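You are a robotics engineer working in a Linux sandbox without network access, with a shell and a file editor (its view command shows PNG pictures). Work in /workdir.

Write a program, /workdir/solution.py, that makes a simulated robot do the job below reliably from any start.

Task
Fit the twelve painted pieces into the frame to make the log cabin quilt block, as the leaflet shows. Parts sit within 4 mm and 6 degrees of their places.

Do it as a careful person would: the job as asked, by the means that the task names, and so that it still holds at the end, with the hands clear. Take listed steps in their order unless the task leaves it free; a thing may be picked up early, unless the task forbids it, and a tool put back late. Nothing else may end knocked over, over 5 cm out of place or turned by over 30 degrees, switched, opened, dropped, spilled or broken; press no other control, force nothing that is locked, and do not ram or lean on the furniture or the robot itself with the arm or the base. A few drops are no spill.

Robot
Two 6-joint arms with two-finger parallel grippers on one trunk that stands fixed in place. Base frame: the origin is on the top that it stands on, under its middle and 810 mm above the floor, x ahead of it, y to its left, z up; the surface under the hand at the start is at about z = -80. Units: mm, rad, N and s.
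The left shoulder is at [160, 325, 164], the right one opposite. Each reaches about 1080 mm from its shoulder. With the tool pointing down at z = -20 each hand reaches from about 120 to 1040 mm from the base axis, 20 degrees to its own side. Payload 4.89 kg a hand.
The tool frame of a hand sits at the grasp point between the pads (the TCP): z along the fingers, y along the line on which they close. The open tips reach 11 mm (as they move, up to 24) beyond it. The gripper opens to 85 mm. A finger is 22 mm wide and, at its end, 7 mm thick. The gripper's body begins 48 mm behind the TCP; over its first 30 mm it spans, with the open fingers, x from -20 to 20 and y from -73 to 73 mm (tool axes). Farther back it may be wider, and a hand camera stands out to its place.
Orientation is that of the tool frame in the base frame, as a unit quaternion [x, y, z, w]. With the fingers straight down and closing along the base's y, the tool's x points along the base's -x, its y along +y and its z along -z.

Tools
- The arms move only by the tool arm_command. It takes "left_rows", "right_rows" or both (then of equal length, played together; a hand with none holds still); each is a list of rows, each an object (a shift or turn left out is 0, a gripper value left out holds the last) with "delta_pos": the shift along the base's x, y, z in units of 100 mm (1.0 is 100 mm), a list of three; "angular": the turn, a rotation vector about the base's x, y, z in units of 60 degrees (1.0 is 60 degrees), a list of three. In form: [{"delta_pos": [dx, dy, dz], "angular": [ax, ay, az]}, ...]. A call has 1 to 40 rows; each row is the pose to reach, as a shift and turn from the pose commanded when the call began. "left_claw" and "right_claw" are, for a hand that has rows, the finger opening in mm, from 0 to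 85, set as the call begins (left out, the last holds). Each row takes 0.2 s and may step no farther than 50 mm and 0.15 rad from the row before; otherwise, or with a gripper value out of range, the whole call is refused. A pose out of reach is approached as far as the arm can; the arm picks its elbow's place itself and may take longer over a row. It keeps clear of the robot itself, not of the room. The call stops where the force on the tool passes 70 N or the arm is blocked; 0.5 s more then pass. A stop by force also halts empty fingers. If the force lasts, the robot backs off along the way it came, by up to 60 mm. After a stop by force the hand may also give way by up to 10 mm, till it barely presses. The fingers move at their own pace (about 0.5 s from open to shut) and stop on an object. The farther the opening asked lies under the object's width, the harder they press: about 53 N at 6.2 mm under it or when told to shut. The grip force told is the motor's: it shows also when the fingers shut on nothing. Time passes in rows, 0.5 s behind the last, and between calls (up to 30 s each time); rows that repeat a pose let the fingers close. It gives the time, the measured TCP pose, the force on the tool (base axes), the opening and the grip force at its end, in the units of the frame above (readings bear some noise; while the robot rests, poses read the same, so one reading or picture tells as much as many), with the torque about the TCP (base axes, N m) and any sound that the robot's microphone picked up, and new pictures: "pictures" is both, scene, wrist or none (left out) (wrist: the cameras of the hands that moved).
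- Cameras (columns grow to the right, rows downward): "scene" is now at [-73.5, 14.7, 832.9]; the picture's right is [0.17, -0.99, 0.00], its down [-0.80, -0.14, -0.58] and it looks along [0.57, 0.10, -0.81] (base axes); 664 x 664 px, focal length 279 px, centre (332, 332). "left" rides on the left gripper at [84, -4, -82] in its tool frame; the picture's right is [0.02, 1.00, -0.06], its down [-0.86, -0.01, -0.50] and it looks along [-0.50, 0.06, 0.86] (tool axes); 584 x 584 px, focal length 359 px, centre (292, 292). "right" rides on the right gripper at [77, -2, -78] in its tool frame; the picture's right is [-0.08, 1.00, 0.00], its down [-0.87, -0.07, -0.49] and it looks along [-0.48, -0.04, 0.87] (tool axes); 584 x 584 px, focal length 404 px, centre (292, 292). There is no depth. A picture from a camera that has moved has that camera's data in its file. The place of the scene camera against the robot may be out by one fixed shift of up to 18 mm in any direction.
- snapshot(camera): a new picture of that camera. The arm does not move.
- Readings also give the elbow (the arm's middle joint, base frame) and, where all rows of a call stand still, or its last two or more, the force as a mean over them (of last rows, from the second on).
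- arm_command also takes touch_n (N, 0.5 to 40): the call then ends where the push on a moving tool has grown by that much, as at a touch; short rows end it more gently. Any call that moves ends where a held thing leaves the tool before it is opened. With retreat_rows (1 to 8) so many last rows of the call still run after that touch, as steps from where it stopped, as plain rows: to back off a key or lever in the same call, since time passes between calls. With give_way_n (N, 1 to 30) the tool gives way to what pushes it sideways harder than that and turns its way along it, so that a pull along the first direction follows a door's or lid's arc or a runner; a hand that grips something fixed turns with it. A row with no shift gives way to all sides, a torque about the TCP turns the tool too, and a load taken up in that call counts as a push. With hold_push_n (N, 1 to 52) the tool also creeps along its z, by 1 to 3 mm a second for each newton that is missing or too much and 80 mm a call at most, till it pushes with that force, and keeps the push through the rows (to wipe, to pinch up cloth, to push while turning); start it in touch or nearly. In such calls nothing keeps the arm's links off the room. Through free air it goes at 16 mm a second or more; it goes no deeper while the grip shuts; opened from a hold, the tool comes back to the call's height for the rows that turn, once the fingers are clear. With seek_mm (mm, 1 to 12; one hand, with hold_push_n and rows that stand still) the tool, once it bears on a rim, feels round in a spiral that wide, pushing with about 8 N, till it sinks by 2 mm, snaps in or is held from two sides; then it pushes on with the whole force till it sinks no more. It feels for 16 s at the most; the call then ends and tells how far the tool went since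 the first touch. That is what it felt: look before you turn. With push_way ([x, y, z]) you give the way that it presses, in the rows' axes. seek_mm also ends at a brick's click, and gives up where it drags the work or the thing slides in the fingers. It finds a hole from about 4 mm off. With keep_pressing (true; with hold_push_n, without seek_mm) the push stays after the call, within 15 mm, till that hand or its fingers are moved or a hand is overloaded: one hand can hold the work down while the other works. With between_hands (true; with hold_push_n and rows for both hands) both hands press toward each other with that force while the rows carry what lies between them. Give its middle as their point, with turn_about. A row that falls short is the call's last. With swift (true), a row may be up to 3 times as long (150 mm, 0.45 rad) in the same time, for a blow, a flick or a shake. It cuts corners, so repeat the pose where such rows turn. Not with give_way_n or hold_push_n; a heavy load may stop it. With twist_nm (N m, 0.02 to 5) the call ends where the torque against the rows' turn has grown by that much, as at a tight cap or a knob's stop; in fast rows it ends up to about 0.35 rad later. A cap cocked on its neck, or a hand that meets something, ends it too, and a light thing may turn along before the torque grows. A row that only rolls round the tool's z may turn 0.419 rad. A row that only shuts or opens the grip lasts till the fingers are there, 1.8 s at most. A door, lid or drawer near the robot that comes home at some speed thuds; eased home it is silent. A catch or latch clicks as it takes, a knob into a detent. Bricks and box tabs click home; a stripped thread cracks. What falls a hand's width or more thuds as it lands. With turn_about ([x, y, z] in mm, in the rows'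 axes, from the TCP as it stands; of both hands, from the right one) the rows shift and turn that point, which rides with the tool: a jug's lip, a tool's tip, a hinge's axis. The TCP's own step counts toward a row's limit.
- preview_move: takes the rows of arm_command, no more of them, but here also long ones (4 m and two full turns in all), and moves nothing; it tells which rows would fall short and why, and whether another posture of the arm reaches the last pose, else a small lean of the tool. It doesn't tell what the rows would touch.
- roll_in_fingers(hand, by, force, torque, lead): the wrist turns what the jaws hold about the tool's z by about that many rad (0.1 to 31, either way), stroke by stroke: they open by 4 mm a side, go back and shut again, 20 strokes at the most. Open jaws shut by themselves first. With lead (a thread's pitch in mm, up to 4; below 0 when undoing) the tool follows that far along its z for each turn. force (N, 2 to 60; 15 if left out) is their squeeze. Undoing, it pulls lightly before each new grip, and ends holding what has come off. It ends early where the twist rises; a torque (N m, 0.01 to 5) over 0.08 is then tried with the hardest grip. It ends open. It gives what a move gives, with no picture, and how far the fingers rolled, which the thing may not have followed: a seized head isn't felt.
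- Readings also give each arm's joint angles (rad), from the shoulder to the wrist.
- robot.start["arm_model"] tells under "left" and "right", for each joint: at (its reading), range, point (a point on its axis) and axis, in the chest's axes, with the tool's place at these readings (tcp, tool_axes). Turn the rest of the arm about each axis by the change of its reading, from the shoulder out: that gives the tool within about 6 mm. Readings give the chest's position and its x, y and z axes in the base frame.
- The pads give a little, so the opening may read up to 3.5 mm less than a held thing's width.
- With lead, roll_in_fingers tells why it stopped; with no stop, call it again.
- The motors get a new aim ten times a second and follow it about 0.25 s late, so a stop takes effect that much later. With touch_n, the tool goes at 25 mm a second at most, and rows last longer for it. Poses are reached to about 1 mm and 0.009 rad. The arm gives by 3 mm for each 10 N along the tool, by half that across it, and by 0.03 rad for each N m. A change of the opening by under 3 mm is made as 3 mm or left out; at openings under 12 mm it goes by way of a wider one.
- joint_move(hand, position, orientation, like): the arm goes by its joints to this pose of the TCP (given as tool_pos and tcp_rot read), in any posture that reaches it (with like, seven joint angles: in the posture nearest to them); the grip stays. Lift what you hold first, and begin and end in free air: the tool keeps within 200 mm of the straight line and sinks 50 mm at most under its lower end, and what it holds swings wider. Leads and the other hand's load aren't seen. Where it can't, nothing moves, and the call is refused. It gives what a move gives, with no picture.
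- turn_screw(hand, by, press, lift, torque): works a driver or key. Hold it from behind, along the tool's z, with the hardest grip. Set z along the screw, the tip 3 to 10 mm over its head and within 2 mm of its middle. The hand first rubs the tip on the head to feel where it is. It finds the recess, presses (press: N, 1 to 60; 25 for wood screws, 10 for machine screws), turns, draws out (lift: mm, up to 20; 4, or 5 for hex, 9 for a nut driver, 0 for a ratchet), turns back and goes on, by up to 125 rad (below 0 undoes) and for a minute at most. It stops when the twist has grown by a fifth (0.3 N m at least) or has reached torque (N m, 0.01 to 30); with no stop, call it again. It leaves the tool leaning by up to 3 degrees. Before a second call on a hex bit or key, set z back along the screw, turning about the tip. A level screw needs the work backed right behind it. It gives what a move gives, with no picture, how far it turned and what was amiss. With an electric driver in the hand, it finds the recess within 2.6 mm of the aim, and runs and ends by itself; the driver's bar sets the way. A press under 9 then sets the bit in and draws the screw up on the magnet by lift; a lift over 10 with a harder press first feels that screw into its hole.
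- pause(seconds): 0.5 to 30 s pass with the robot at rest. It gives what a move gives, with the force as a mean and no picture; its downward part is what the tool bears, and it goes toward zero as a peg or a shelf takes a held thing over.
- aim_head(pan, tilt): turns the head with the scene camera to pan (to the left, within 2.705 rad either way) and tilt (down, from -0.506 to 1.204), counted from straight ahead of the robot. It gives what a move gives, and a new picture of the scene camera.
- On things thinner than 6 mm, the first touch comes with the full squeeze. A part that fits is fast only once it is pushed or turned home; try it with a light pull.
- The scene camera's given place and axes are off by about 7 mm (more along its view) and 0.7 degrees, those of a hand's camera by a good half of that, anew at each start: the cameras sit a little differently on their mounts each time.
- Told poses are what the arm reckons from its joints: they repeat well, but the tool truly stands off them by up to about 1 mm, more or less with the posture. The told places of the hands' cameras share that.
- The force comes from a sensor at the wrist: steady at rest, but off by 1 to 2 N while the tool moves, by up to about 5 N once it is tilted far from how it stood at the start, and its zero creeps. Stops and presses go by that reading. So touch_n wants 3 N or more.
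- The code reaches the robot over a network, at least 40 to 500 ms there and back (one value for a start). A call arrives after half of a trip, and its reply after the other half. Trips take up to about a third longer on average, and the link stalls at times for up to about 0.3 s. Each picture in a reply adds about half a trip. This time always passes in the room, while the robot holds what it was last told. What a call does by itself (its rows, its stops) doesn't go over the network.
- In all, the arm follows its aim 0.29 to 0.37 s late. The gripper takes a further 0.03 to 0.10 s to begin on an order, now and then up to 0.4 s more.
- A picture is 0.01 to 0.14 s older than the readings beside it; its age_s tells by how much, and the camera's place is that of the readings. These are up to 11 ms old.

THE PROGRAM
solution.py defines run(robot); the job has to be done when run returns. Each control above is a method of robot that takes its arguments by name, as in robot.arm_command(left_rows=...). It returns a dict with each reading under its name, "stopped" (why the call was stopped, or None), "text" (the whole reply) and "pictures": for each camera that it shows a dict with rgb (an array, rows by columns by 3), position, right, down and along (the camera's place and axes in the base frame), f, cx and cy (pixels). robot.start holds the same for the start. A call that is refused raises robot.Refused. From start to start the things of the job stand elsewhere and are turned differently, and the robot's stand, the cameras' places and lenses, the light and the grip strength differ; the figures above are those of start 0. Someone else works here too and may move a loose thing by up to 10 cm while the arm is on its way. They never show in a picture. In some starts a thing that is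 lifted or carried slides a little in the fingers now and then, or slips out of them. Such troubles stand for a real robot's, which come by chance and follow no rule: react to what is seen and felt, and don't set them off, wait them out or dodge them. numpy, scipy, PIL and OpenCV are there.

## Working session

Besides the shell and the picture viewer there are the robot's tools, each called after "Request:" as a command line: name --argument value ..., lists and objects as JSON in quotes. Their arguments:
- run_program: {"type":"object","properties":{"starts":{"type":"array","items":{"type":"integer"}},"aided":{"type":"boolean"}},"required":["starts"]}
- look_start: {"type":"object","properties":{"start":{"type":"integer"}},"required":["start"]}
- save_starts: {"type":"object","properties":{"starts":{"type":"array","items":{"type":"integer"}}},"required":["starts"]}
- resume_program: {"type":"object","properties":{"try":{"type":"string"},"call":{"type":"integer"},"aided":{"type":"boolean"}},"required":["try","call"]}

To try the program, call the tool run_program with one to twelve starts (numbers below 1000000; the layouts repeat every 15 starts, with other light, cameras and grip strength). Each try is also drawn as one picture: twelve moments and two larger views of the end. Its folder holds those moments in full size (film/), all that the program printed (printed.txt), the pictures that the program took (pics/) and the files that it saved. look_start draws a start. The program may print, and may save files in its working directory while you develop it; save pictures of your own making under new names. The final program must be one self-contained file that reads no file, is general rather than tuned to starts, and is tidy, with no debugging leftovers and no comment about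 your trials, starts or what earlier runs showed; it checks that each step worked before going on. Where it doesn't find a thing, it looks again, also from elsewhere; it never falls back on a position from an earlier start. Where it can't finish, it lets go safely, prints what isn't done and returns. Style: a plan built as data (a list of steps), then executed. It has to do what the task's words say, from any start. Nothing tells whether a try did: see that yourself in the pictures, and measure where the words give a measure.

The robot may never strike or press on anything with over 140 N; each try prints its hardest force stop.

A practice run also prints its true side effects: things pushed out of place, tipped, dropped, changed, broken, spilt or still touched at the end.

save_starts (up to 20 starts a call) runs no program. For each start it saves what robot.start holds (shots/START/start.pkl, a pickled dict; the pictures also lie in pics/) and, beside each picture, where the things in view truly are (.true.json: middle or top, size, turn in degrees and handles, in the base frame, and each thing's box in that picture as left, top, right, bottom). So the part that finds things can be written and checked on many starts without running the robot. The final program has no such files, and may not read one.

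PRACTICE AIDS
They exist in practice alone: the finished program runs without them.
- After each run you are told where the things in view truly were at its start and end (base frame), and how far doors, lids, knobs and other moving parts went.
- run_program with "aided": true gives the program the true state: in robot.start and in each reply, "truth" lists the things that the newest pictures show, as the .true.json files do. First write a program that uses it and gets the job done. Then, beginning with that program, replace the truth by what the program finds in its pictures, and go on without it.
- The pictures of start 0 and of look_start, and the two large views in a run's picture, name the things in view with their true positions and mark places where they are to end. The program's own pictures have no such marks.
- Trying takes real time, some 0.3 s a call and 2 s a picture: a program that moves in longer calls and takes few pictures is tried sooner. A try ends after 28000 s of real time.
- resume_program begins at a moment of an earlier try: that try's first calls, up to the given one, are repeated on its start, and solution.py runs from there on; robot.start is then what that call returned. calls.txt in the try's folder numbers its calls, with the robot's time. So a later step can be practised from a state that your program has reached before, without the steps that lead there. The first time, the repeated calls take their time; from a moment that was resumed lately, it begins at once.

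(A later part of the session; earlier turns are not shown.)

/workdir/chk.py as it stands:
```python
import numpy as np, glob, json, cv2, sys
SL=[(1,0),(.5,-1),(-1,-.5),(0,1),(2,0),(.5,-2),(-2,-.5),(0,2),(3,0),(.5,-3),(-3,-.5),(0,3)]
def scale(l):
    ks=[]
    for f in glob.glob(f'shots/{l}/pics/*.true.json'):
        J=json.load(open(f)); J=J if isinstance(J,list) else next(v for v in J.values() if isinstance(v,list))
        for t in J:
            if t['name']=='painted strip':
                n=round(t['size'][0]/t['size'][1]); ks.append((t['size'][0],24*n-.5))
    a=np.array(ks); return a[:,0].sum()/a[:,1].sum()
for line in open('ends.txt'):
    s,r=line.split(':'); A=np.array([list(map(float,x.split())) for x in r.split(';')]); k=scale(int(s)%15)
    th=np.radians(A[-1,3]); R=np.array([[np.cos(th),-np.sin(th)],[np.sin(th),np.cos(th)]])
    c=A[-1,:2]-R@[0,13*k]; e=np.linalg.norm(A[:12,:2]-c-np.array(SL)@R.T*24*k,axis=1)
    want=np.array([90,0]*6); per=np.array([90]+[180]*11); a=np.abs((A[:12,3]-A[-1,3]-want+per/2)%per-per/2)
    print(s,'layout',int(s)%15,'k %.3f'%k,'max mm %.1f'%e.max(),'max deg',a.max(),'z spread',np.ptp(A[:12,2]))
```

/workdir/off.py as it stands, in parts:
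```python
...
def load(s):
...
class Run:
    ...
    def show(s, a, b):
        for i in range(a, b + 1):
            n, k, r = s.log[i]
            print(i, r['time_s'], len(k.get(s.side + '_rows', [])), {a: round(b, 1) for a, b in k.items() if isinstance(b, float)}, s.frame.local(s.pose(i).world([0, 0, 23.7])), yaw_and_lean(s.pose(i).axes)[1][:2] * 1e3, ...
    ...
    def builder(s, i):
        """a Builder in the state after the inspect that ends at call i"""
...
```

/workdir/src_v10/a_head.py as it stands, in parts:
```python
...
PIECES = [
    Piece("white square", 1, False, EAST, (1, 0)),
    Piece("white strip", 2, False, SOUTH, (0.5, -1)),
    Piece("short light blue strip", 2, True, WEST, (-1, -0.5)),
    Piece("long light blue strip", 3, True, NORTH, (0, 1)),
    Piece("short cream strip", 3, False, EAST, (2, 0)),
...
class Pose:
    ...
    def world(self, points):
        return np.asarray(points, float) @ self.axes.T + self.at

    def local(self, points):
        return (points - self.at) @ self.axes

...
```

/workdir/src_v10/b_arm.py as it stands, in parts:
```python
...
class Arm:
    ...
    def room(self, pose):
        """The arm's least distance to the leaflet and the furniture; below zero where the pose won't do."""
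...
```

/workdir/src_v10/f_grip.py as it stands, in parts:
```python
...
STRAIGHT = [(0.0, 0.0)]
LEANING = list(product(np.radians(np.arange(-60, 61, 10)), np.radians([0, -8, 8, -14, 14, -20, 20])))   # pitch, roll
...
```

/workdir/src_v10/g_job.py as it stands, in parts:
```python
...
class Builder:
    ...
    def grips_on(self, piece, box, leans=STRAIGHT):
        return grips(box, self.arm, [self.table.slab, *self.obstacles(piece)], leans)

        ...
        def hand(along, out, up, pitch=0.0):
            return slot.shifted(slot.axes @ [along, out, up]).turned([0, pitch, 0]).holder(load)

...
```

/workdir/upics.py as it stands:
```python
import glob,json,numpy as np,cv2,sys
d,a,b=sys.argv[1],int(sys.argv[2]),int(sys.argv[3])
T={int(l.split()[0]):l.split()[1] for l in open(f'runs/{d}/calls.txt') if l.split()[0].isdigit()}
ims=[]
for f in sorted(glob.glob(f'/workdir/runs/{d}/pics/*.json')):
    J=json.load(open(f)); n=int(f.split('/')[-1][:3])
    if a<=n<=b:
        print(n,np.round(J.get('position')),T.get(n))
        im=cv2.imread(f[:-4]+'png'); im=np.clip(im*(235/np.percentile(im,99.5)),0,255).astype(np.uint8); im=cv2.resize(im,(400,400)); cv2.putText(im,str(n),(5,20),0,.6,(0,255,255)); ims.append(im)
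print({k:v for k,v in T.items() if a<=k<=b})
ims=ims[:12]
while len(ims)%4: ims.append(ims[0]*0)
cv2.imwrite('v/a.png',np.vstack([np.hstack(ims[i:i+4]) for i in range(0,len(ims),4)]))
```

Request:
run_program --starts '[30000,30001,30002,30003,30004,30005,30006,30007,30008,30009,30010,30011]'

```text
start 30000: the program ran to its end; ended at 772 s after 264 calls; force stops 0; side effects: none; picture: runs/035_start30000/film.png
truly, at the start (base frame, mm): painted square middle [850.0, 310.0, -72.0], turned -171.0 degrees; painted strip middle [566.0, 353.0, -72.0], turned 147.0 degrees; painted strip middle [968.0, 407.0, -72.0], turned -87.0 degrees; painted strip middle [413.0, 277.0, -72.0], turned -167.0 degrees; painted strip middle [996.0, 737.0, -72.0], turned 41.0 degrees; painted strip middle [1027.0, 660.0, -72.0], turned 76.0 degrees; painted strip middle [493.0, 439.0, -72.0], turned -130.0 degrees; painted strip middle [962.0, 498.0, -72.0], turned -138.0 degrees; painted strip middle [850.0, 667.0, -72.0], turned -42.0 degrees; painted strip middle [590.0, 542.0, -72.0], turned -139.0 degrees; painted strip middle [679.0, 187.0, -72.0], turned 75.0 degrees; painted strip middle [913.0, 553.0, -72.0], turned -153.0 degrees; block frame middle [746.0, 429.0, -64.0], turned -139.0 degrees
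truly, at the end (base frame, mm): painted square middle [720.0, 424.0, -59.0], turned 131.0 degrees; painted strip middle [714.0, 447.0, -59.0], turned -139.0 degrees; painted strip middle [746.0, 461.0, -59.0], turned -50.0 degrees; painted strip middle [751.0, 421.0, -59.0], turned -139.0 degrees; painted strip middle [702.0, 410.0, -59.0], turned -49.0 degrees; painted strip middle [699.0, 464.0, -59.0], turned 40.0 degrees; painted strip middle [762.0, 475.0, -59.0], turned -50.0 degrees; painted strip middle [765.0, 404.0, -59.0], turned -139.0 degrees; painted strip middle [685.0, 395.0, -59.0], turned -49.0 degrees; painted strip middle [684.0, 481.0, -59.0], turned -139.0 degrees; painted strip middle [779.0, 490.0, -59.0], turned 131.0 degrees; painted strip middle [780.0, 388.0, -59.0], turned -139.0 degrees; block frame middle [745.0, 429.0, -64.0], turned -139.0 degrees; block leaflet middle [921.0, 146.0, 52.0], turned -130.0 degrees
Fitting the white square: it slipped out of the fingers.
Fitting the white strip: it isn't where it was.
Fitting the long light blue strip: it slipped out of the fingers.
Fitting the long navy strip: it slipped out of the fingers.
The block is complete.

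start 30001: the program ran to its end; ended at 694 s after 236 calls; force stops 0; side effects: none; picture: runs/035_start30001/film.png
truly, at the start (base frame, mm): painted square middle [502.0, 267.0, -70.0], turned -83.0 degrees; painted strip middle [692.0, 238.0, -70.0], turned 120.0 degrees; painted strip middle [1071.0, 527.0, -70.0], turned 45.0 degrees; painted strip middle [603.0, 183.0, -70.0], turned -120.0 degrees; painted strip middle [865.0, 582.0, -70.0], turned 92.0 degrees; painted strip middle [608.0, 553.0, -70.0], turned 63.0 degrees; painted strip middle [514.0, 450.0, -70.0], turned -13.0 degrees; painted strip middle [1003.0, 556.0, -70.0], turned -156.0 degrees; painted strip middle [833.0, 755.0, -70.0], turned 37.0 degrees; painted strip middle [533.0, 372.0, -70.0], turned -139.0 degrees; painted strip middle [607.0, 311.0, -70.0], turned -140.0 degrees; painted strip middle [967.0, 666.0, -70.0], turned 77.0 degrees; block frame middle [758.0, 465.0, -61.0], turned -139.0 degrees
truly, at the end (base frame, mm): painted square middle [731.0, 460.0, -57.0], turned -49.0 degrees; painted strip middle [724.0, 485.0, -57.0], turned -139.0 degrees; painted strip middle [758.0, 499.0, -57.0], turned 131.0 degrees; painted strip middle [763.0, 457.0, -57.0], turned -139.0 degrees; painted strip middle [712.0, 445.0, -57.0], turned 131.0 degrees; painted strip middle [708.0, 503.0, -57.0], turned 41.0 degrees; painted strip middle [775.0, 515.0, -57.0], turned -49.0 degrees; painted strip middle [778.0, 440.0, -57.0], turned -139.0 degrees; painted strip middle [694.0, 429.0, -57.0], turned -49.0 degrees; painted strip middle [692.0, 521.0, -57.0], turned -139.0 degrees; painted strip middle [793.0, 530.0, -57.0], turned -49.0 degrees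; painted strip middle [794.0, 422.0, -57.0], turned 41.0 degrees; block frame middle [756.0, 466.0, -61.0], turned -139.0 degrees; block leaflet middle [991.0, 223.0, 61.0], turned -146.0 degrees
Fitting the long light blue strip: it slipped out of the fingers.
The block is complete.

start 30002: the program ran to its end; ended at 813 s after 295 calls; force stops 0; side effects: none; picture: runs/035_start30002/film.png
truly, at the start (base frame, mm): painted square middle [709.0, -387.0, -68.0], turned -25.0 degrees; painted strip middle [382.0, -383.0, -68.0], turned 140.0 degrees; painted strip middle [939.0, -332.0, -68.0], turned 132.0 degrees; painted strip middle [403.0, -206.0, -68.0], turned -163.0 degrees; painted strip middle [841.0, -81.0, -68.0], turned -18.0 degrees; painted strip middle [1034.0, -372.0, -68.0], turned -115.0 degrees; painted strip middle [428.0, -81.0, -68.0], turned 32.0 degrees; painted strip middle [888.0, -265.0, -68.0], turned -175.0 degrees; painted strip middle [1044.0, -69.0, -68.0], turned -1.0 degrees; painted strip middle [389.0, -148.0, -68.0], turned -178.0 degrees; painted strip middle [486.0, -337.0, -68.0], turned 72.0 degrees; painted strip middle [978.0, -178.0, -68.0], turned 168.0 degrees; block leaflet middle [603.0, -559.0, 57.0], turned -167.0 degrees; block frame middle [667.0, -231.0, -59.0], turned -178.0 degrees
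truly, at the end (base frame, mm): painted square middle [640.0, -217.0, -54.0], turned 2.0 degrees; painted strip middle [652.0, -191.0, -54.0], turned -178.0 degrees; painted strip middle [690.0, -203.0, -54.0], turned 92.0 degrees; painted strip middle [666.0, -241.0, -54.0], turned -178.0 degrees; painted strip middle [615.0, -217.0, -54.0], turned -88.0 degrees; painted strip middle [651.0, -166.0, -54.0], turned -179.0 degrees; painted strip middle [715.0, -201.0, -54.0], turned 92.0 degrees; painted strip middle [666.0, -266.0, -54.0], turned -178.0 degrees; painted strip middle [589.0, -218.0, -54.0], turned -88.0 degrees; painted strip middle [649.0, -139.0, -54.0], turned -178.0 degrees; painted strip middle [740.0, -200.0, -54.0], turned 92.0 degrees; painted strip middle [668.0, -291.0, -54.0], turned -178.0 degrees; block frame middle [666.0, -230.0, -59.0], turned -178.0 degrees; block leaflet middle [603.0, -559.0, 57.0], turned -167.0 degrees
Fitting the white square: it isn't where it was.
Fitting the long cream strip: the fingers didn't close on it.
Fitting the long cream strip: the fingers didn't close on it.
Fitting the long cream strip: the fingers didn't close on it.
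Fitting the long cream strip: it slipped out of the fingers.
Fitting the long cream strip: the fingers didn't close on it.
Fitting the long cream strip: it slipped out of the fingers.
The block is complete.

start 30003: the program ran to its end; ended at 676 s after 242 calls; force stops 0; side effects: none; picture: runs/035_start30003/film.png
truly, at the start (base frame, mm): painted square middle [603.0, -252.0, -66.0], turned 87.0 degrees; painted strip middle [543.0, -401.0, -66.0], turned -164.0 degrees; painted strip middle [902.0, -192.0, -66.0], turned -112.0 degrees; painted strip middle [526.0, -253.0, -66.0], turned 178.0 degrees; painted strip middle [969.0, -284.0, -66.0], turned 167.0 degrees; painted strip middle [966.0, -449.0, -66.0], turned -55.0 degrees; painted strip middle [538.0, -117.0, -66.0], turned -12.0 degrees; painted strip middle [1019.0, -352.0, -66.0], turned 174.0 degrees; painted strip middle [846.0, -95.0, -66.0], turned 11.0 degrees; painted strip middle [454.0, -209.0, -66.0], turned 4.0 degrees; painted strip middle [553.0, -329.0, -66.0], turned -151.0 degrees; painted strip middle [1025.0, -177.0, -66.0], turned 153.0 degrees; block leaflet middle [675.0, -580.0, 61.0], turned -169.0 degrees; block frame middle [749.0, -267.0, -58.0], turned -179.0 degrees
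truly, at the end (base frame, mm): painted square middle [726.0, -255.0, -54.0], turned 91.0 degrees; painted strip middle [737.0, -233.0, -54.0], turned -179.0 degrees; painted strip middle [770.0, -243.0, -54.0], turned -89.0 degrees; painted strip middle [748.0, -276.0, -54.0], turned -179.0 degrees; painted strip middle [703.0, -254.0, -54.0], turned 91.0 degrees; painted strip middle [736.0, -210.0, -54.0], turned 0.0 degrees; painted strip middle [792.0, -242.0, -54.0], turned -89.0 degrees; painted strip middle [748.0, -298.0, -54.0], turned -179.0 degrees; painted strip middle [681.0, -254.0, -54.0], turned -89.0 degrees; painted strip middle [735.0, -187.0, -54.0], turned 1.0 degrees; painted strip middle [814.0, -242.0, -54.0], turned -89.0 degrees; painted strip middle [749.0, -320.0, -54.0], turned 1.0 degrees; block frame middle [748.0, -266.0, -58.0], turned -179.0 degrees; block leaflet middle [675.0, -580.0, 61.0], turned -169.0 degrees
Fitting the short light blue strip: it slipped out of the fingers.
Fitting the short navy strip: it isn't where it was.
The block is complete.

start 30004: the program ran to its end; ended at 692 s after 223 calls; force stops 0; side effects: none; picture: runs/035_start30004/film.png
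truly, at the start (base frame, mm): painted square middle [578.0, -357.0, -65.0], turned 25.0 degrees; painted strip middle [441.0, -390.0, -65.0], turned -148.0 degrees; painted strip middle [899.0, -176.0, -65.0], turned 93.0 degrees; painted strip middle [687.0, -123.0, -65.0], turned 22.0 degrees; painted strip middle [1053.0, -189.0, -65.0], turned 173.0 degrees; painted strip middle [977.0, -346.0, -65.0], turned -3.0 degrees; painted strip middle [448.0, -131.0, -65.0], turned -5.0 degrees; painted strip middle [983.0, -399.0, -65.0], turned 163.0 degrees; painted strip middle [878.0, -290.0, -65.0], turned -105.0 degrees; painted strip middle [493.0, -231.0, -65.0], turned -148.0 degrees; painted strip middle [363.0, -300.0, -65.0], turned -80.0 degrees; painted strip middle [1005.0, -267.0, -65.0], turned -174.0 degrees; block leaflet middle [801.0, -588.0, 70.0], turned -170.0 degrees; block frame middle [735.0, -295.0, -56.0], turned 177.0 degrees
truly, at the end (base frame, mm): painted square middle [712.0, -282.0, -52.0], turned -3.0 degrees; painted strip middle [724.0, -259.0, -52.0], turned 177.0 degrees; painted strip middle [759.0, -272.0, -52.0], turned 87.0 degrees; painted strip middle [733.0, -306.0, -52.0], turned -3.0 degrees; painted strip middle [688.0, -280.0, -52.0], turned -93.0 degrees; painted strip middle [725.0, -235.0, -52.0], turned -3.0 degrees; painted strip middle [782.0, -273.0, -52.0], turned -93.0 degrees; painted strip middle [732.0, -329.0, -52.0], turned 177.0 degrees; painted strip middle [664.0, -278.0, -52.0], turned -93.0 degrees; painted strip middle [726.0, -211.0, -52.0], turned 177.0 degrees; painted strip middle [805.0, -274.0, -52.0], turned -93.0 degrees; painted strip middle [731.0, -353.0, -52.0], turned 177.0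 degrees; block frame middle [734.0, -295.0, -56.0], turned 177.0 degrees; block leaflet middle [801.0, -588.0, 70.0], turned -170.0 degrees
The block is complete.

start 30005: the program ran to its end; ended at 658 s after 212 calls; force stops 0; side effects: none; picture: runs/035_start30005/film.png
truly, at the start (base frame, mm): painted square middle [618.0, -107.0, -66.0], turned 114.0 degrees; painted strip middle [598.0, -178.0, -66.0], turned -21.0 degrees; painted strip middle [707.0, -85.0, -66.0], turned -132.0 degrees; painted strip middle [420.0, -198.0, -66.0], turned 171.0 degrees; painted strip middle [964.0, -343.0, -66.0], turned 37.0 degrees; painted strip middle [848.0, -454.0, -66.0], turned 178.0 degrees; painted strip middle [491.0, -322.0, -66.0], turned -171.0 degrees; painted strip middle [967.0, -409.0, -66.0], turned 178.0 degrees; painted strip middle [1022.0, -218.0, -66.0], turned -139.0 degrees; painted strip middle [463.0, -124.0, -66.0], turned 18.0 degrees; painted strip middle [578.0, -260.0, -66.0], turned -172.0 degrees; painted strip middle [950.0, -176.0, -66.0], turned -92.0 degrees; block leaflet middle [674.0, -592.0, 50.0], turned 178.0 degrees; block frame middle [782.0, -276.0, -58.0], turned 175.0 degrees
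truly, at the end (base frame, mm): painted square middle [757.0, -259.0, -53.0], turned 85.0 degrees; painted strip middle [772.0, -236.0, -53.0], turned -5.0 degrees; painted strip middle [808.0, -251.0, -53.0], turned -95.0 degrees; painted strip middle [779.0, -286.0, -53.0], turned 175.0 degrees; painted strip middle [732.0, -257.0, -53.0], turned 85.0 degrees; painted strip middle [773.0, -210.0, -53.0], turned 174.0 degrees; painted strip middle [833.0, -253.0, -53.0], turned -95.0 degrees; painted strip middle [777.0, -311.0, -53.0], turned 175.0 degrees; painted strip middle [706.0, -254.0, -53.0], turned -95.0 degrees; painted strip middle [776.0, -184.0, -53.0], turned -5.0 degrees; painted strip middle [858.0, -255.0, -53.0], turned -95.0 degrees; painted strip middle [775.0, -336.0, -53.0], turned 175.0 degrees; block frame middle [781.0, -275.0, -58.0], turned 175.0 degrees; block leaflet middle [674.0, -592.0, 50.0], turned 178.0 degrees
The block is complete.

start 30006: the program ran to its end; ended at 718 s after 238 calls; force stops 0; side effects: none; picture: runs/035_start30006/film.png
truly, at the start (base frame, mm): painted square middle [572.0, -230.0, -68.0], turned -85.0 degrees; painted strip middle [714.0, -98.0, -68.0], turned 168.0 degrees; painted strip middle [901.0, -297.0, -68.0], turned -151.0 degrees; painted strip middle [580.0, -378.0, -68.0], turned 62.0 degrees; painted strip middle [964.0, -424.0, -68.0], turned -135.0 degrees; painted strip middle [865.0, -91.0, -68.0], turned 164.0 degrees; painted strip middle [441.0, -201.0, -68.0], turned -1.0 degrees; painted strip middle [936.0, -357.0, -68.0], turned 173.0 degrees; painted strip middle [968.0, -165.0, -68.0], turned -168.0 degrees; painted strip middle [603.0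, -80.0, -68.0], turned 6.0 degrees; painted strip middle [759.0, -431.0, -68.0], turned -165.0 degrees; painted strip middle [1086.0, -302.0, -68.0], turned -65.0 degrees; block leaflet middle [667.0, -608.0, 65.0], turned -179.0 degrees; block frame middle [740.0, -261.0, -60.0], turned 177.0 degrees
truly, at the end (base frame, mm): painted square middle [718.0, -247.0, -56.0], turned -93.0 degrees; painted strip middle [730.0, -226.0, -56.0], turned 177.0 degrees; painted strip middle [762.0, -239.0, -56.0], turned -93.0 degrees; painted strip middle [738.0, -270.0, -56.0], turned -3.0 degrees; painted strip middle [695.0, -245.0, -56.0], turned -93.0 degrees; painted strip middle [731.0, -203.0, -56.0], turned 176.0 degrees; painted strip middle [784.0, -239.0, -56.0], turned -93.0 degrees; painted strip middle [737.0, -292.0, -56.0], turned 177.0 degrees; painted strip middle [673.0, -244.0, -56.0], turned -93.0 degrees; painted strip middle [732.0, -181.0, -56.0], turned -3.0 degrees; painted strip middle [806.0, -240.0, -56.0], turned -93.0 degrees; painted strip middle [736.0, -314.0, -56.0], turned -3.0 degrees; block frame middle [739.0, -260.0, -60.0], turned 177.0 degrees; block leaflet middle [667.0, -608.0, 65.0], turned -179.0 degrees
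Fitting the short light blue strip: it isn't where it was.
The block is complete.

start 30007: the program ran to its end; ended at 708 s after 249 calls; force stops 0; side effects: none; picture: runs/035_start30007/film.png
truly, at the start (base frame, mm): painted square middle [760.0, -115.0, -65.0], turned -48.0 degrees; painted strip middle [466.0, -273.0, -65.0], turned 146.0 degrees; painted strip middle [943.0, -326.0, -65.0], turned 33.0 degrees; painted strip middle [486.0, -400.0, -65.0], turned -55.0 degrees; painted strip middle [921.0, -223.0, -65.0], turned -90.0 degrees; painted strip middle [980.0, -574.0, -65.0], turned 21.0 degrees; painted strip middle [541.0, -119.0, -65.0], turned 19.0 degrees; painted strip middle [984.0, -392.0, -65.0], turned 179.0 degrees; painted strip middle [1013.0, -178.0, -65.0], turned -178.0 degrees; painted strip middle [595.0, -237.0, -65.0], turned 122.0 degrees; painted strip middle [553.0, -330.0, -65.0], turned -180.0 degrees; painted strip middle [1086.0, -313.0, -65.0], turned 154.0 degrees; block leaflet middle [681.0, -613.0, 49.0], turned 164.0 degrees
truly, at the end (base frame, mm): painted square middle [760.0, -282.0, -52.0], turned -92.0 degrees; painted strip middle [773.0, -258.0, -52.0], turned 178.0 degrees; painted strip middle [809.0, -271.0, -52.0], turned 88.0 degrees; painted strip middle [783.0, -306.0, -52.0], turned -2.0 degrees; painted strip middle [735.0, -280.0, -52.0], turned -92.0 degrees; painted strip middle [773.0, -233.0, -52.0], turned -2.0 degrees; painted strip middle [833.0, -271.0, -52.0], turned 88.0 degrees; painted strip middle [782.0, -330.0, -52.0], turned 178.0 degrees; painted strip middle [711.0, -279.0, -52.0], turned -92.0 degrees; painted strip middle [774.0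, -208.0, -52.0], turned 178.0 degrees; painted strip middle [857.0, -272.0, -52.0], turned -92.0 degrees; painted strip middle [782.0, -355.0, -52.0], turned -2.0 degrees; block frame middle [784.0, -296.0, -56.0], turned 178.0 degrees; block leaflet middle [681.0, -613.0, 49.0], turned 164.0 degrees
Fitting the long cream strip: it slipped out of the fingers.
The block is complete.

start 30008: the program ran to its end; ended at 790 s after 243 calls; force stops 0; side effects: none; picture: runs/035_start30008/film.png
truly, at the start (base frame, mm): painted square middle [605.0, -273.0, -67.0], turned 23.0 degrees; painted strip middle [569.0, -515.0, -67.0], turned -33.0 degrees; painted strip middle [906.0, -193.0, -67.0], turned -161.0 degrees; painted strip middle [389.0, -344.0, -67.0], turned -94.0 degrees; painted strip middle [935.0, -569.0, -67.0], turned -57.0 degrees; painted strip middle [1067.0, -285.0, -67.0], turned 4.0 degrees; painted strip middle [743.0, -182.0, -67.0], turned 154.0 degrees; painted strip middle [976.0, -473.0, -67.0], turned 175.0 degrees; painted strip middle [972.0, -234.0, -67.0], turned 100.0 degrees; painted strip middle [542.0, -202.0, -67.0], turned -160.0 degrees; painted strip middle [548.0, -400.0, -67.0], turned -173.0 degrees; painted strip middle [1051.0, -364.0, -67.0], turned 177.0 degrees; block leaflet middle [646.0, -673.0, 54.0], turned -176.0 degrees; block frame middle [773.0, -363.0, -59.0], turned 178.0 degrees
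truly, at the end (base frame, mm): painted square middle [750.0, -350.0, -54.0], turned -2.0 degrees; painted strip middle [762.0, -327.0, -54.0], turned -1.0 degrees; painted strip middle [797.0, -339.0, -54.0], turned -92.0 degrees; painted strip middle [772.0, -373.0, -54.0], turned 178.0 degrees; painted strip middle [726.0, -348.0, -54.0], turned -92.0 degrees; painted strip middle [762.0, -303.0, -54.0], turned -2.0 degrees; painted strip middle [820.0, -339.0, -54.0], turned 88.0 degrees; painted strip middle [771.0, -396.0, -54.0], turned 178.0 degrees; painted strip middle [702.0, -347.0, -54.0], turned 89.0 degrees; painted strip middle [763.0, -279.0, -54.0], turned 179.0 degrees; painted strip middle [843.0, -339.0, -54.0], turned -91.0 degrees; painted strip middle [771.0, -420.0, -54.0], turned 179.0 degrees; block frame middle [773.0, -363.0, -59.0], turned 179.0 degrees; block leaflet middle [646.0, -673.0, 54.0], turned -176.0 degrees
The block is complete.

start 30009: the program ran to its end; ended at 806 s after 271 calls; force stops 0; side effects: none; picture: runs/035_start30009/film.png
truly, at the start (base frame, mm): painted square middle [793.0, -184.0, -59.0], turned -82.0 degrees; painted strip middle [557.0, -374.0, -61.0], turned 119.0 degrees; painted strip middle [696.0, -147.0, -61.0], turned 10.0 degrees; painted strip middle [567.0, -268.0, -61.0], turned 144.0 degrees; painted strip middle [911.0, -392.0, -61.0], turned 174.0 degrees; painted strip middle [731.0, -484.0, -61.0], turned 173.0 degrees; painted strip middle [559.0, -176.0, -61.0], turned -31.0 degrees; painted strip middle [995.0, -468.0, -61.0], turned -165.0 degrees; painted strip middle [1011.0, -238.0, -61.0], turned -59.0 degrees; painted strip middle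 [403.0, -252.0, -61.0], turned 85.0 degrees; painted strip middle [424.0, -434.0, -61.0], turned 89.0 degrees; painted strip middle [1034.0, -342.0, -61.0], turned -179.0 degrees; block leaflet middle [732.0, -641.0, 70.0], turned 174.0 degrees; block frame middle [739.0, -324.0, -53.0], turned 175.0 degrees
truly, at the end (base frame, mm): painted square middle [716.0, -308.0, -48.0], turned -95.0 degrees; painted strip middle [729.0, -285.0, -48.0], turned 175.0 degrees; painted strip middle [765.0, -300.0, -48.0], turned 85.0 degrees; painted strip middle [737.0, -334.0, -48.0], turned 175.0 degrees; painted strip middle [691.0, -306.0, -48.0], turned -95.0 degrees; painted strip middle [731.0, -261.0, -48.0], turned 175.0 degrees; painted strip middle [788.0, -302.0, -48.0], turned -95.0 degrees; painted strip middle [735.0, -358.0, -48.0], turned 175.0 degrees; painted strip middle [666.0, -303.0, -48.0], turned -95.0 degrees; painted strip middle [733.0, -236.0, -48.0], turned -5.0 degrees; painted strip middle [813.0, -303.0, -48.0], turned 85.0 degrees; painted strip middle [733.0, -382.0, -48.0], turned 175.0 degrees; block frame middle [738.0, -323.0, -53.0], turned 175.0 degrees; block leaflet middle [732.0, -641.0, 70.0], turned 174.0 degrees
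Fitting the short light blue strip: it slipped out of the fingers.
Fitting the long grey strip: it slipped out of the fingers.
Fitting the long grey strip: it slipped out of the fingers.
Fitting the long navy strip: it slipped out of the fingers.
The block is complete.

start 30010: the program ran to its end; ended at 671 s after 241 calls; force stops 0; side effects: none; picture: runs/035_start30010/film.png
truly, at the start (base frame, mm): painted square middle [626.0, -52.0, -67.0], turned -140.0 degrees; painted strip middle [600.0, -403.0, -67.0], turned 144.0 degrees; painted strip middle [685.0, -65.0, -67.0], turned -171.0 degrees; painted strip middle [550.0, -102.0, -67.0], turned 172.0 degrees; painted strip middle [829.0, -71.0, -67.0], turned 72.0 degrees; painted strip middle [988.0, -254.0, -67.0], turned 25.0 degrees; painted strip middle [437.0, -239.0, -67.0], turned 25.0 degrees; painted strip middle [986.0, -382.0, -67.0], turned 167.0 degrees; painted strip middle [983.0, -128.0, -67.0], turned -162.0 degrees; painted strip middle [434.0, -140.0, -67.0], turned -149.0 degrees; painted strip middle [551.0, -220.0, -67.0], turned -90.0 degrees; painted strip middle [819.0, -391.0, -67.0], turned -169.0 degrees; block leaflet middle [736.0, -557.0, 59.0], turned 179.0 degrees; block frame middle [740.0, -232.0, -59.0], turned 179.0 degrees
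truly, at the end (base frame, mm): painted square middle [717.0, -219.0, -55.0], turned 179.0 degrees; painted strip middle [729.0, -197.0, -55.0], turned 179.0 degrees; painted strip middle [761.0, -209.0, -55.0], turned 89.0 degrees; painted strip middle [739.0, -241.0, -55.0], turned 179.0 degrees; painted strip middle [695.0, -218.0, -55.0], turned 89.0 degrees; painted strip middle [728.0, -175.0, -55.0], turned -1.0 degrees; painted strip middle [783.0, -208.0, -55.0], turned 89.0 degrees; painted strip middle [738.0, -263.0, -55.0], turned 179.0 degrees; painted strip middle [672.0, -217.0, -55.0], turned -91.0 degrees; painted strip middle [729.0, -152.0, -55.0], turned 179.0 degrees; painted strip middle [806.0, -209.0, -55.0], turned -91.0 degrees; painted strip middle [738.0, -285.0, -55.0], turned 179.0 degrees; block frame middle [739.0, -231.0, -59.0], turned 179.0 degrees; block leaflet middle [736.0, -557.0, 59.0], turned 179.0 degrees
Fitting the long blue strip: it isn't where it was.
Fitting the long grey strip: it slipped out of the fingers.
The block is complete.

start 30011: the program ran to its end; ended at 811 s after 289 calls; force stops 0; side effects: none; picture: runs/035_start30011/film.png
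truly, at the start (base frame, mm): painted square middle [704.0, -420.0, -62.0], turned -168.0 degrees; painted strip middle [498.0, -300.0, -62.0], turned -37.0 degrees; painted strip middle [752.0, -90.0, -62.0], turned 126.0 degrees; painted strip middle [555.0, -301.0, -62.0], turned -91.0 degrees; painted strip middle [1114.0, -293.0, -62.0], turned 42.0 degrees; painted strip middle [1052.0, -108.0, -62.0], turned -135.0 degrees; painted strip middle [485.0, -83.0, -62.0], turned -174.0 degrees; painted strip middle [940.0, -422.0, -62.0], turned 156.0 degrees; painted strip middle [915.0, -75.0, -62.0], turned 165.0 degrees; painted strip middle [486.0, -173.0, -62.0], turned 173.0 degrees; painted strip middle [432.0, -409.0, -62.0], turned 150.0 degrees; painted strip middle [1020.0, -222.0, -62.0], turned 179.0 degrees; block leaflet middle [824.0, -579.0, 62.0], turned 176.0 degrees; block frame middle [753.0, -251.0, -53.0], turned 178.0 degrees
truly, at the end (base frame, mm): painted square middle [728.0, -236.0, -48.0], turned 178.0 degrees; painted strip middle [741.0, -212.0, -48.0], turned -2.0 degrees; painted strip middle [777.0, -225.0, -48.0], turned 88.0 degrees; painted strip middle [751.0, -261.0, -48.0], turned 178.0 degrees; painted strip middle [703.0, -235.0, -48.0], turned 88.0 degrees; painted strip middle [741.0, -187.0, -48.0], turned 178.0 degrees; painted strip middle [801.0, -225.0, -48.0], turned 88.0 degrees; painted strip middle [750.0, -285.0, -48.0], turned 178.0 degrees; painted strip middle [678.0, -234.0, -48.0], turned 88.0 degrees; painted strip middle [742.0, -162.0, -48.0], turned 178.0 degrees; painted strip middle [825.0, -226.0, -48.0], turned 88.0 degrees; painted strip middle [750.0, -310.0, -48.0], turned 178.0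 degrees; block frame middle [752.0, -250.0, -53.0], turned 178.0 degrees; block leaflet middle [824.0, -579.0, 62.0], turned 176.0 degrees
Fitting the long light blue strip: it slipped out of the fingers.
Fitting the short cream strip: it isn't where it was.
Fitting the short cream strip: it slipped out of the fingers.
Fitting the short grey strip: it slipped out of the fingers.
The block is complete.
```

```bash
cd /workdir && cat > ends.txt <<'E'
30000: 720 424 -59 131; 714 447 -59 -139; 746 461 -59 -50; 751 421 -59 -139; 702 410 -59 -49; 699 464 -59 40; 762 475 -59 -50; 765 404 -59 -139; 685 395 -59 -49; 684 481 -59 -139; 779 490 -59 131; 780 388 -59 -139; 745 429 -64 -139
30001: 731 460 -57 -49; 724 485 -57 -139; 758 499 -57 131; 763 457 -57 -139; 712 445 -57 131; 708 503 -57 41; 775 515 -57 -49; 778 440 -57 -139; 694 429 -57 -49; 692 521 -57 -139; 793 530 -57 -49; 794 422 -57 41; 756 466 -61 -139
30002: 640 -217 -54 2; 652 -191 -54 -178; 690 -203 -54 92; 666 -241 -54 -178; 615 -217 -54 -88; 651 -166 -54 -179; 715 -201 -54 92; 666 -266 -54 -178; 589 -218 -54 -88; 649 -139 -54 -178; 740 -200 -54 92; 668 -291 -54 -178; 666 -230 -59 -178
30003: 726 -255 -54 91; 737 -233 -54 -179; 770 -243 -54 -89; 748 -276 -54 -179; 703 -254 -54 91; 736 -210 -54 0; 792 -242 -54 -89; 748 -298 -54 -179; 681 -254 -54 -89; 735 -187 -54 1; 814 -242 -54 -89; 749 -320 -54 1; 748 -266 -58 -179
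30004: 712 -282 -52 -3; 724 -259 -52 177; 759 -272 -52 87; 733 -306 -52 -3; 688 -280 -52 -93; 725 -235 -52 -3; 782 -273 -52 -93; 732 -329 -52 177; 664 -278 -52 -93; 726 -211 -52 177; 805 -274 -52 -93; 731 -353 -52 177; 734 -295 -56 177
30005: 757 -259 -53 85; 772 -236 -53 -5; 808 -251 -53 -95; 779 -286 -53 175; 732 -257 -53 85; 773 -210 -53 174; 833 -253 -53 -95; 777 -311 -53 175; 706 -254 -53 -95; 776 -184 -53 -5; 858 -255 -53 -95; 775 -336 -53 175; 781 -275 -58 175
30006: 718 -247 -56 -93; 730 -226 -56 177; 762 -239 -56 -93; 738 -270 -56 -3; 695 -245 -56 -93; 731 -203 -56 176; 784 -239 -56 -93; 737 -292 -56 177; 673 -244 -56 -93; 732 -181 -56 -3; 806 -240 -56 -93; 736 -314 -56 -3; 739 -260 -60 177
30007: 760 -282 -52 -92; 773 -258 -52 178; 809 -271 -52 88; 783 -306 -52 -2; 735 -280 -52 -92; 773 -233 -52 -2; 833 -271 -52 88; 782 -330 -52 178; 711 -279 -52 -92; 774 -208 -52 178; 857 -272 -52 -92; 782 -355 -52 -2; 784 -296 -56 178
30008: 750 -350 -54 -2; 762 -327 -54 -1; 797 -339 -54 -92; 772 -373 -54 178; 726 -348 -54 -92; 762 -303 -54 -2; 820 -339 -54 88; 771 -396 -54 178; 702 -347 -54 89; 763 -279 -54 179; 843 -339 -54 -91; 771 -420 -54 179; 773 -363 -59 179
30009: 716 -308 -48 -95; 729 -285 -48 175; 765 -300 -48 85; 737 -334 -48 175; 691 -306 -48 -95; 731 -261 -48 175; 788 -302 -48 -95; 735 -358 -48 175; 666 -303 -48 -95; 733 -236 -48 -5; 813 -303 -48 85; 733 -382 -48 175; 738 -323 -53 175
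30010: 717 -219 -55 179; 729 -197 -55 179; 761 -209 -55 89; 739 -241 -55 179; 695 -218 -55 89; 728 -175 -55 -1; 783 -208 -55 89; 738 -263 -55 179; 672 -217 -55 -91; 729 -152 -55 179; 806 -209 -55 -91; 738 -285 -55 179; 739 -231 -59 179
30011: 728 -236 -48 178; 741 -212 -48 -2; 777 -225 -48 88; 751 -261 -48 178; 703 -235 -48 88; 741 -187 -48 178; 801 -225 -48 88; 750 -285 -48 178; 678 -234 -48 88; 742 -162 -48 178; 825 -226 -48 88; 750 -310 -48 178; 752 -250 -53 178
E
cp ends.txt ends_035.txt; python3 chk.py; cat runs/035*/printed.txt | grep -c slipped; grep -l slipped runs/035*/printed.txt | wc -l; python3 - <<'E'
import glob,json,numpy as np
print([(int(f.split('/')[-1][:3]),*np.round(json.load(open(f))['position']).astype(int).tolist()) for f in sorted(glob.glob('/workdir/runs/035_start30002/pics/*.json')) if 98<int(f.split('/')[-1][:3])<185])
E
python3 upics.py 035_start30002 101 135 >/dev/null
```

```text
30000 layout 0 k 0.928 max mm 1.8 max deg 1.0 z spread 0.0
30001 layout 1 k 0.983 max mm 1.2 max deg 0.0 z spread 0.0
30002 layout 2 k 1.065 max mm 1.9 max deg 1.0 z spread 0.0
30003 layout 3 k 0.932 max mm 1.5 max deg 1.0 z spread 0.0
30004 layout 4 k 0.983 max mm 1.3 max deg 0.0 z spread 0.0
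30005 layout 5 k 1.053 max mm 1.1 max deg 1.0 z spread 0.0
30006 layout 6 k 0.926 max mm 1.0 max deg 1.0 z spread 0.0
30007 layout 7 k 1.018 max mm 1.8 max deg 0.0 z spread 0.0
30008 layout 8 k 0.982 max mm 2.1 max deg 1.0 z spread 0.0
30009 layout 9 k 1.018 max mm 1.2 max deg 0.0 z spread 0.0
30010 layout 10 k 0.932 max mm 1.3 max deg 0.0 z spread 0.0
30011 layout 11 k 1.024 max mm 1.8 max deg 0.0 z spread 0.0
16
8
[(101, 590, -255, 82), (108, 560, -236, 173), (109, 644, -324, 173), (115, 561, -236, 174), (116, 644, -324, 172), (118, 744, -39, 158), (119, 792, -150, 159), (121, 767, -61, 70), (125, 602, -141, 82), (132, 620, -112, 173), (133, 533, -195, 173), (134, 1010, -280, 176), (135, 929, -314, 156), (138, 965, -415, 60), (144, 889, -406, 148), (145, 964, -464, 157), (147, 968, -415, 60), (153, 917, -448, 151), (154, 964, -455, 160), (156, 969, -416, 59), (162, 890, -372, 148), (163, 944, -463, 148), (165, 974, -418, 59), (172, 903, -423, 158), (173, 947, -466, 158), (175, 975, -418, 60), (181, 936, -464, 152), (182, 981, -451, 165), (184, 981, -420, 59)]
```

View /workdir/v/a.png

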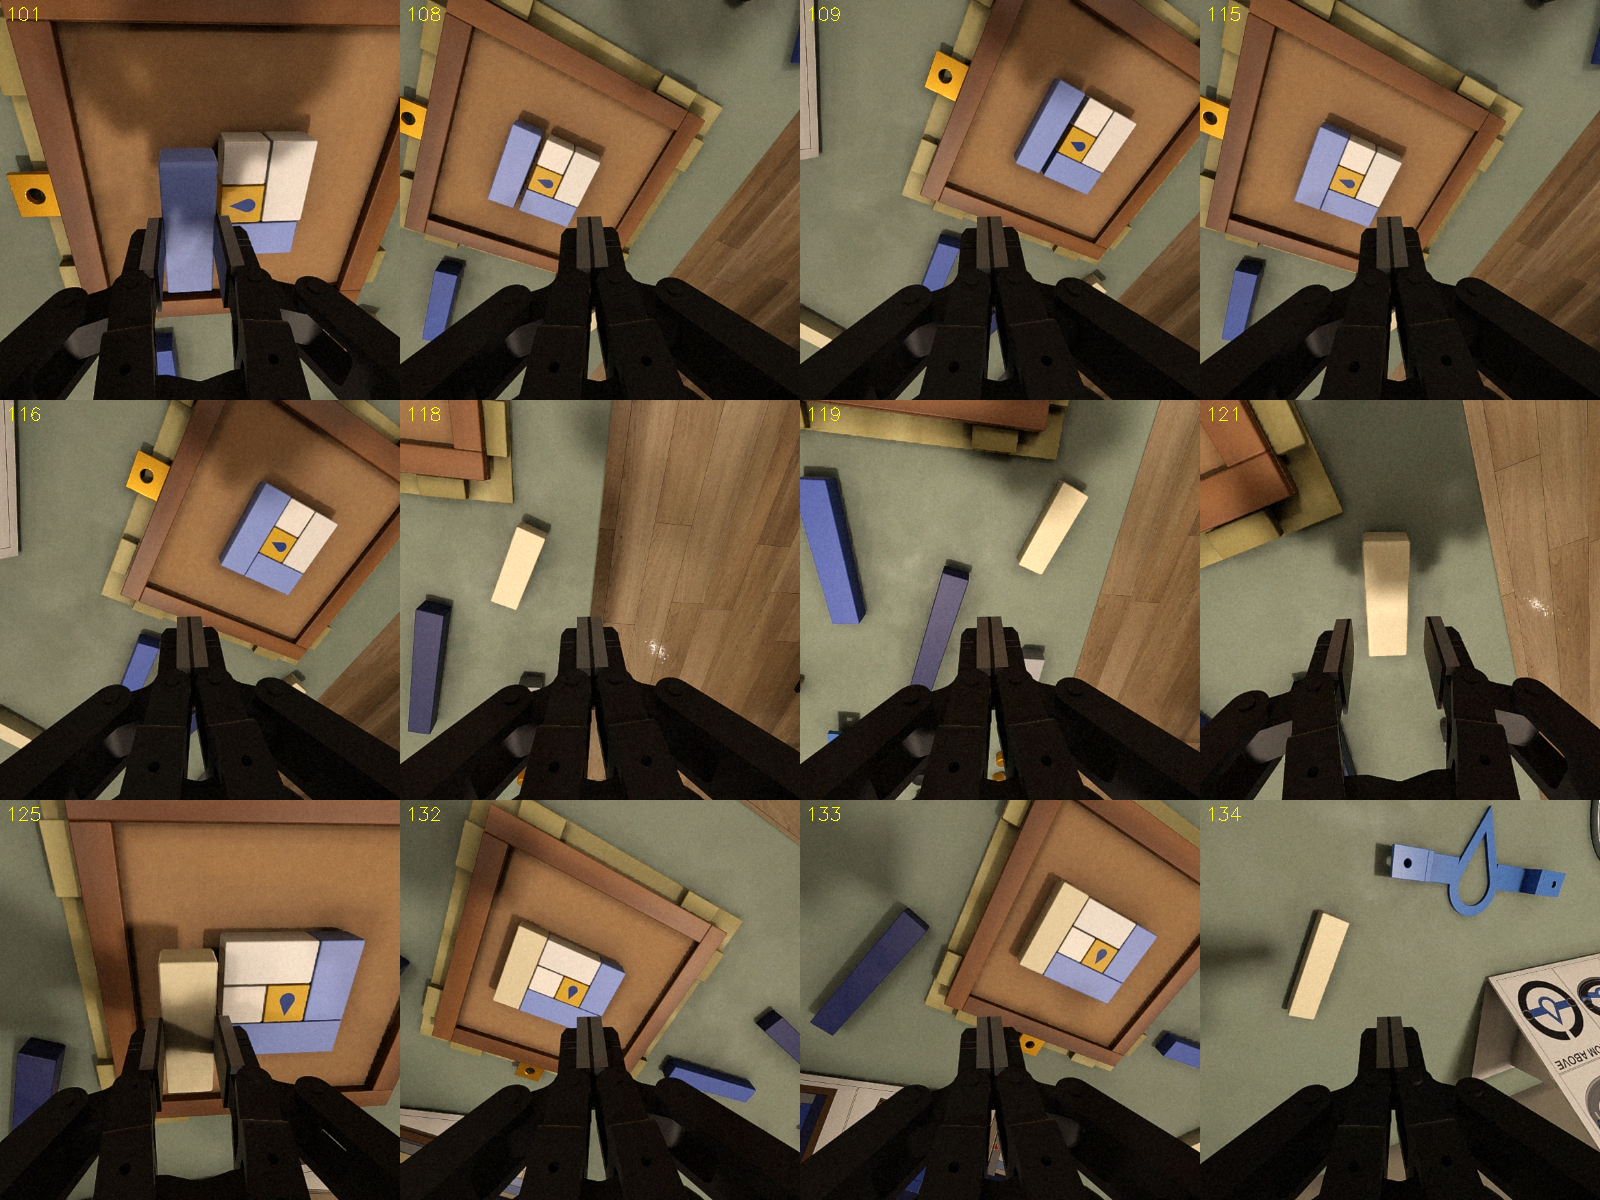

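```bash
cd /workdir && python3 - <<'E'
import glob,json,numpy as np,cv2
ims=[]
for f in sorted(glob.glob('/workdir/runs/035_start30002/pics/*.json')):
    n=int(f.split('/')[-1][:3]); J=json.load(open(f))
    if 135<n<205 and J['position'][2]<100:
        print(n,np.round(J['position']),np.round(J['along'],2),np.round(J['right'],2))
        im=cv2.imread(f[:-4]+'png'); im=np.clip(im*(235/np.percentile(im,99.5)),0,255).astype(np.uint8); im=cv2.resize(im,(360,360)); cv2.putText(im,str(n),(5,20),0,.6,(0,255,255)); ims.append(im)
while len(ims)%4: ims.append(ims[0]*0)
cv2.imwrite('v/a.png',np.vstack([np.hstack(ims[i:i+4]) for i in range(0,len(ims),4)]))
E
grep -n "long cream" runs/032_start62/debug.txt runs/026_start62/debug.txt | cut -c1-140; python3 - <<'E'
from off import *
for d in ('032_start62','026_start62'):
    R=Run(d); i=int([l for l in open(R.dir+'/debug.txt') if 'long cream' in l][0].split(']')[0][1:]); R.show(i+1,i+7)
    b=R.builder(i); p=PIECES[5]
    for leans in (STRAIGHT,LEANING):
        for g in islice(b.grips_on(p,b.places[p],leans),2): print(b.places[p].local(g.hand.world([0,0,23.7])), g.hand.axes[:,2]@b.places[p].axes, g.opening, g.square, b.arm.room(g.hand))
E
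```

```text
138 [ 965. -415.   60.] [ 0.42  0.34 -0.84] [-0.88  0.4  -0.28]
147 [ 968. -415.   60.] [ 0.42  0.33 -0.84] [-0.87  0.4  -0.28]
156 [ 969. -416.   59.] [ 0.43  0.33 -0.84] [-0.87  0.41 -0.28]
165 [ 974. -418.   59.] [ 0.42  0.34 -0.84] [-0.87  0.4  -0.27]
175 [ 975. -418.   60.] [ 0.43  0.33 -0.84] [-0.87  0.41 -0.28]
184 [ 981. -420.   59.] [ 0.42  0.34 -0.84] [-0.87  0.41 -0.27]
201 [ 963. -420.   58.] [ 0.43  0.33 -0.84] [-0.87  0.42 -0.28]
runs/032_start62/debug.txt:43:[93] long cream strip [ 373.33 -220.49  -13.81] 1.103 0.0 []
runs/032_start62/debug.txt:44:[104] long cream strip [ 265.72 -201.14  -13.81] 1.095 0.0 []
runs/032_start62/debug.txt:51:[116] long cream strip [0.31 2.77 0.  ] 0.006 0.0 []
runs/032_start62/debug.txt:54:[122] long cream strip [ 0.31 -0.68  0.  ] 0.001 0.0 []
runs/026_start62/debug.txt:41:[93] long cream strip [ 373.74 -219.9   -13.81] 1.104 0.0 []
runs/026_start62/debug.txt:42:[105] long cream strip [ 266.31 -200.4   -13.81] 1.106 0.0 []
runs/026_start62/debug.txt:49:[117] long cream strip [ 0.24 -0.62  0.  ] 0.005 0.0 []
94 284.3 20 {} [-336.05  162.65   72.74] [-110.67 -287.3 ] [0.0, 0.4, 0.3] 0.0 61.2  
95 286.5 7 {} [-351.9   164.7    60.67] [-143.82 -319.14] [0.8, 0.2, -0.3] 0.0 61.2  
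96 288.2 4 {'right_claw': 32.8} [-351.89  164.8    25.97] [-143.82 -319.14] [0.7, 0.9, 0.8] 32.8 0.1  *
97 292.1 15 {'touch_n': 4.0} [-360.37  168.41   -2.33] [-143.82 -319.14] [0.8, 0.7, 0.9] 32.8 0.1  
98 294.1 4 {'right_claw': 20.8} [-360.8   168.47   -0.92] [-145.44 -320.54] [-0.6, -0.1, 2.5] 25.6 48.2  
99 297.2 11 {} [-253.98  149.86   29.37] [-143.82 -319.14] [1.5, 0.4, -0.3] 25.6 47.5  
100 300.7 15 {'touch_n': 4.0} [-254.33  150.28   -1.21] [-144.4  -321.87] [1.0, 0.6, 1.0] 25.6 48.0 stopped in row 14 (right hand): the force on the tool changed by as mu 
[0.   1.09 2.06] [ 0.   -0.34 -0.94] 32.75319781064912 False 10.16910488245545
[0.   1.09 2.06] [-0.   -0.34 -0.94] 32.75319781064912 False 10.169104882455564
94 290.1 20 {} [-341.41  163.46   70.35] [ -83.32 -209.89] [0.2, 0.3, 0.2] 0.0 60.7  
95 292.2 6 {} [-355.44  165.85   58.54] [-100.33 -218.96] [0.7, 0.6, -0.1] 0.0 61.3  
96 293.8 4 {'right_claw': 36.9} [-355.36  165.55   23.74] [-100.33 -218.96] [0.6, 0.4, 0.7] 36.8 0.2  *
97 297.8 15 {'touch_n': 4.0} [-361.67  168.17   -5.46] [-100.33 -218.96] [0.3, 0.2, 1.1] 36.8 0.1  
98 299.8 4 {'right_claw': 20.8} [-361.77  168.17   -5.06] [-100.33 -218.96] [1.2, 0.9, 2.4] 26.9 57.3  
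99 308.8 40 {} [-255.1   149.24   24.97] [-100.72 -224.83] [0.7, 0.8, -0.1] 26.9 57.6  
100 309.8 1 {} [-255.    149.33   24.97] [-100.72 -224.83] [0.9, 0.9, 0.1] 26.9 57.5  
[8.   1.09 2.06] [-0.   -0.34 -0.94] 32.747946781761094 False 11.975149107584343
[8.   1.09 2.06] [-0.   -0.34 -0.94] 32.747946781761094 False 11.975149107584343
```

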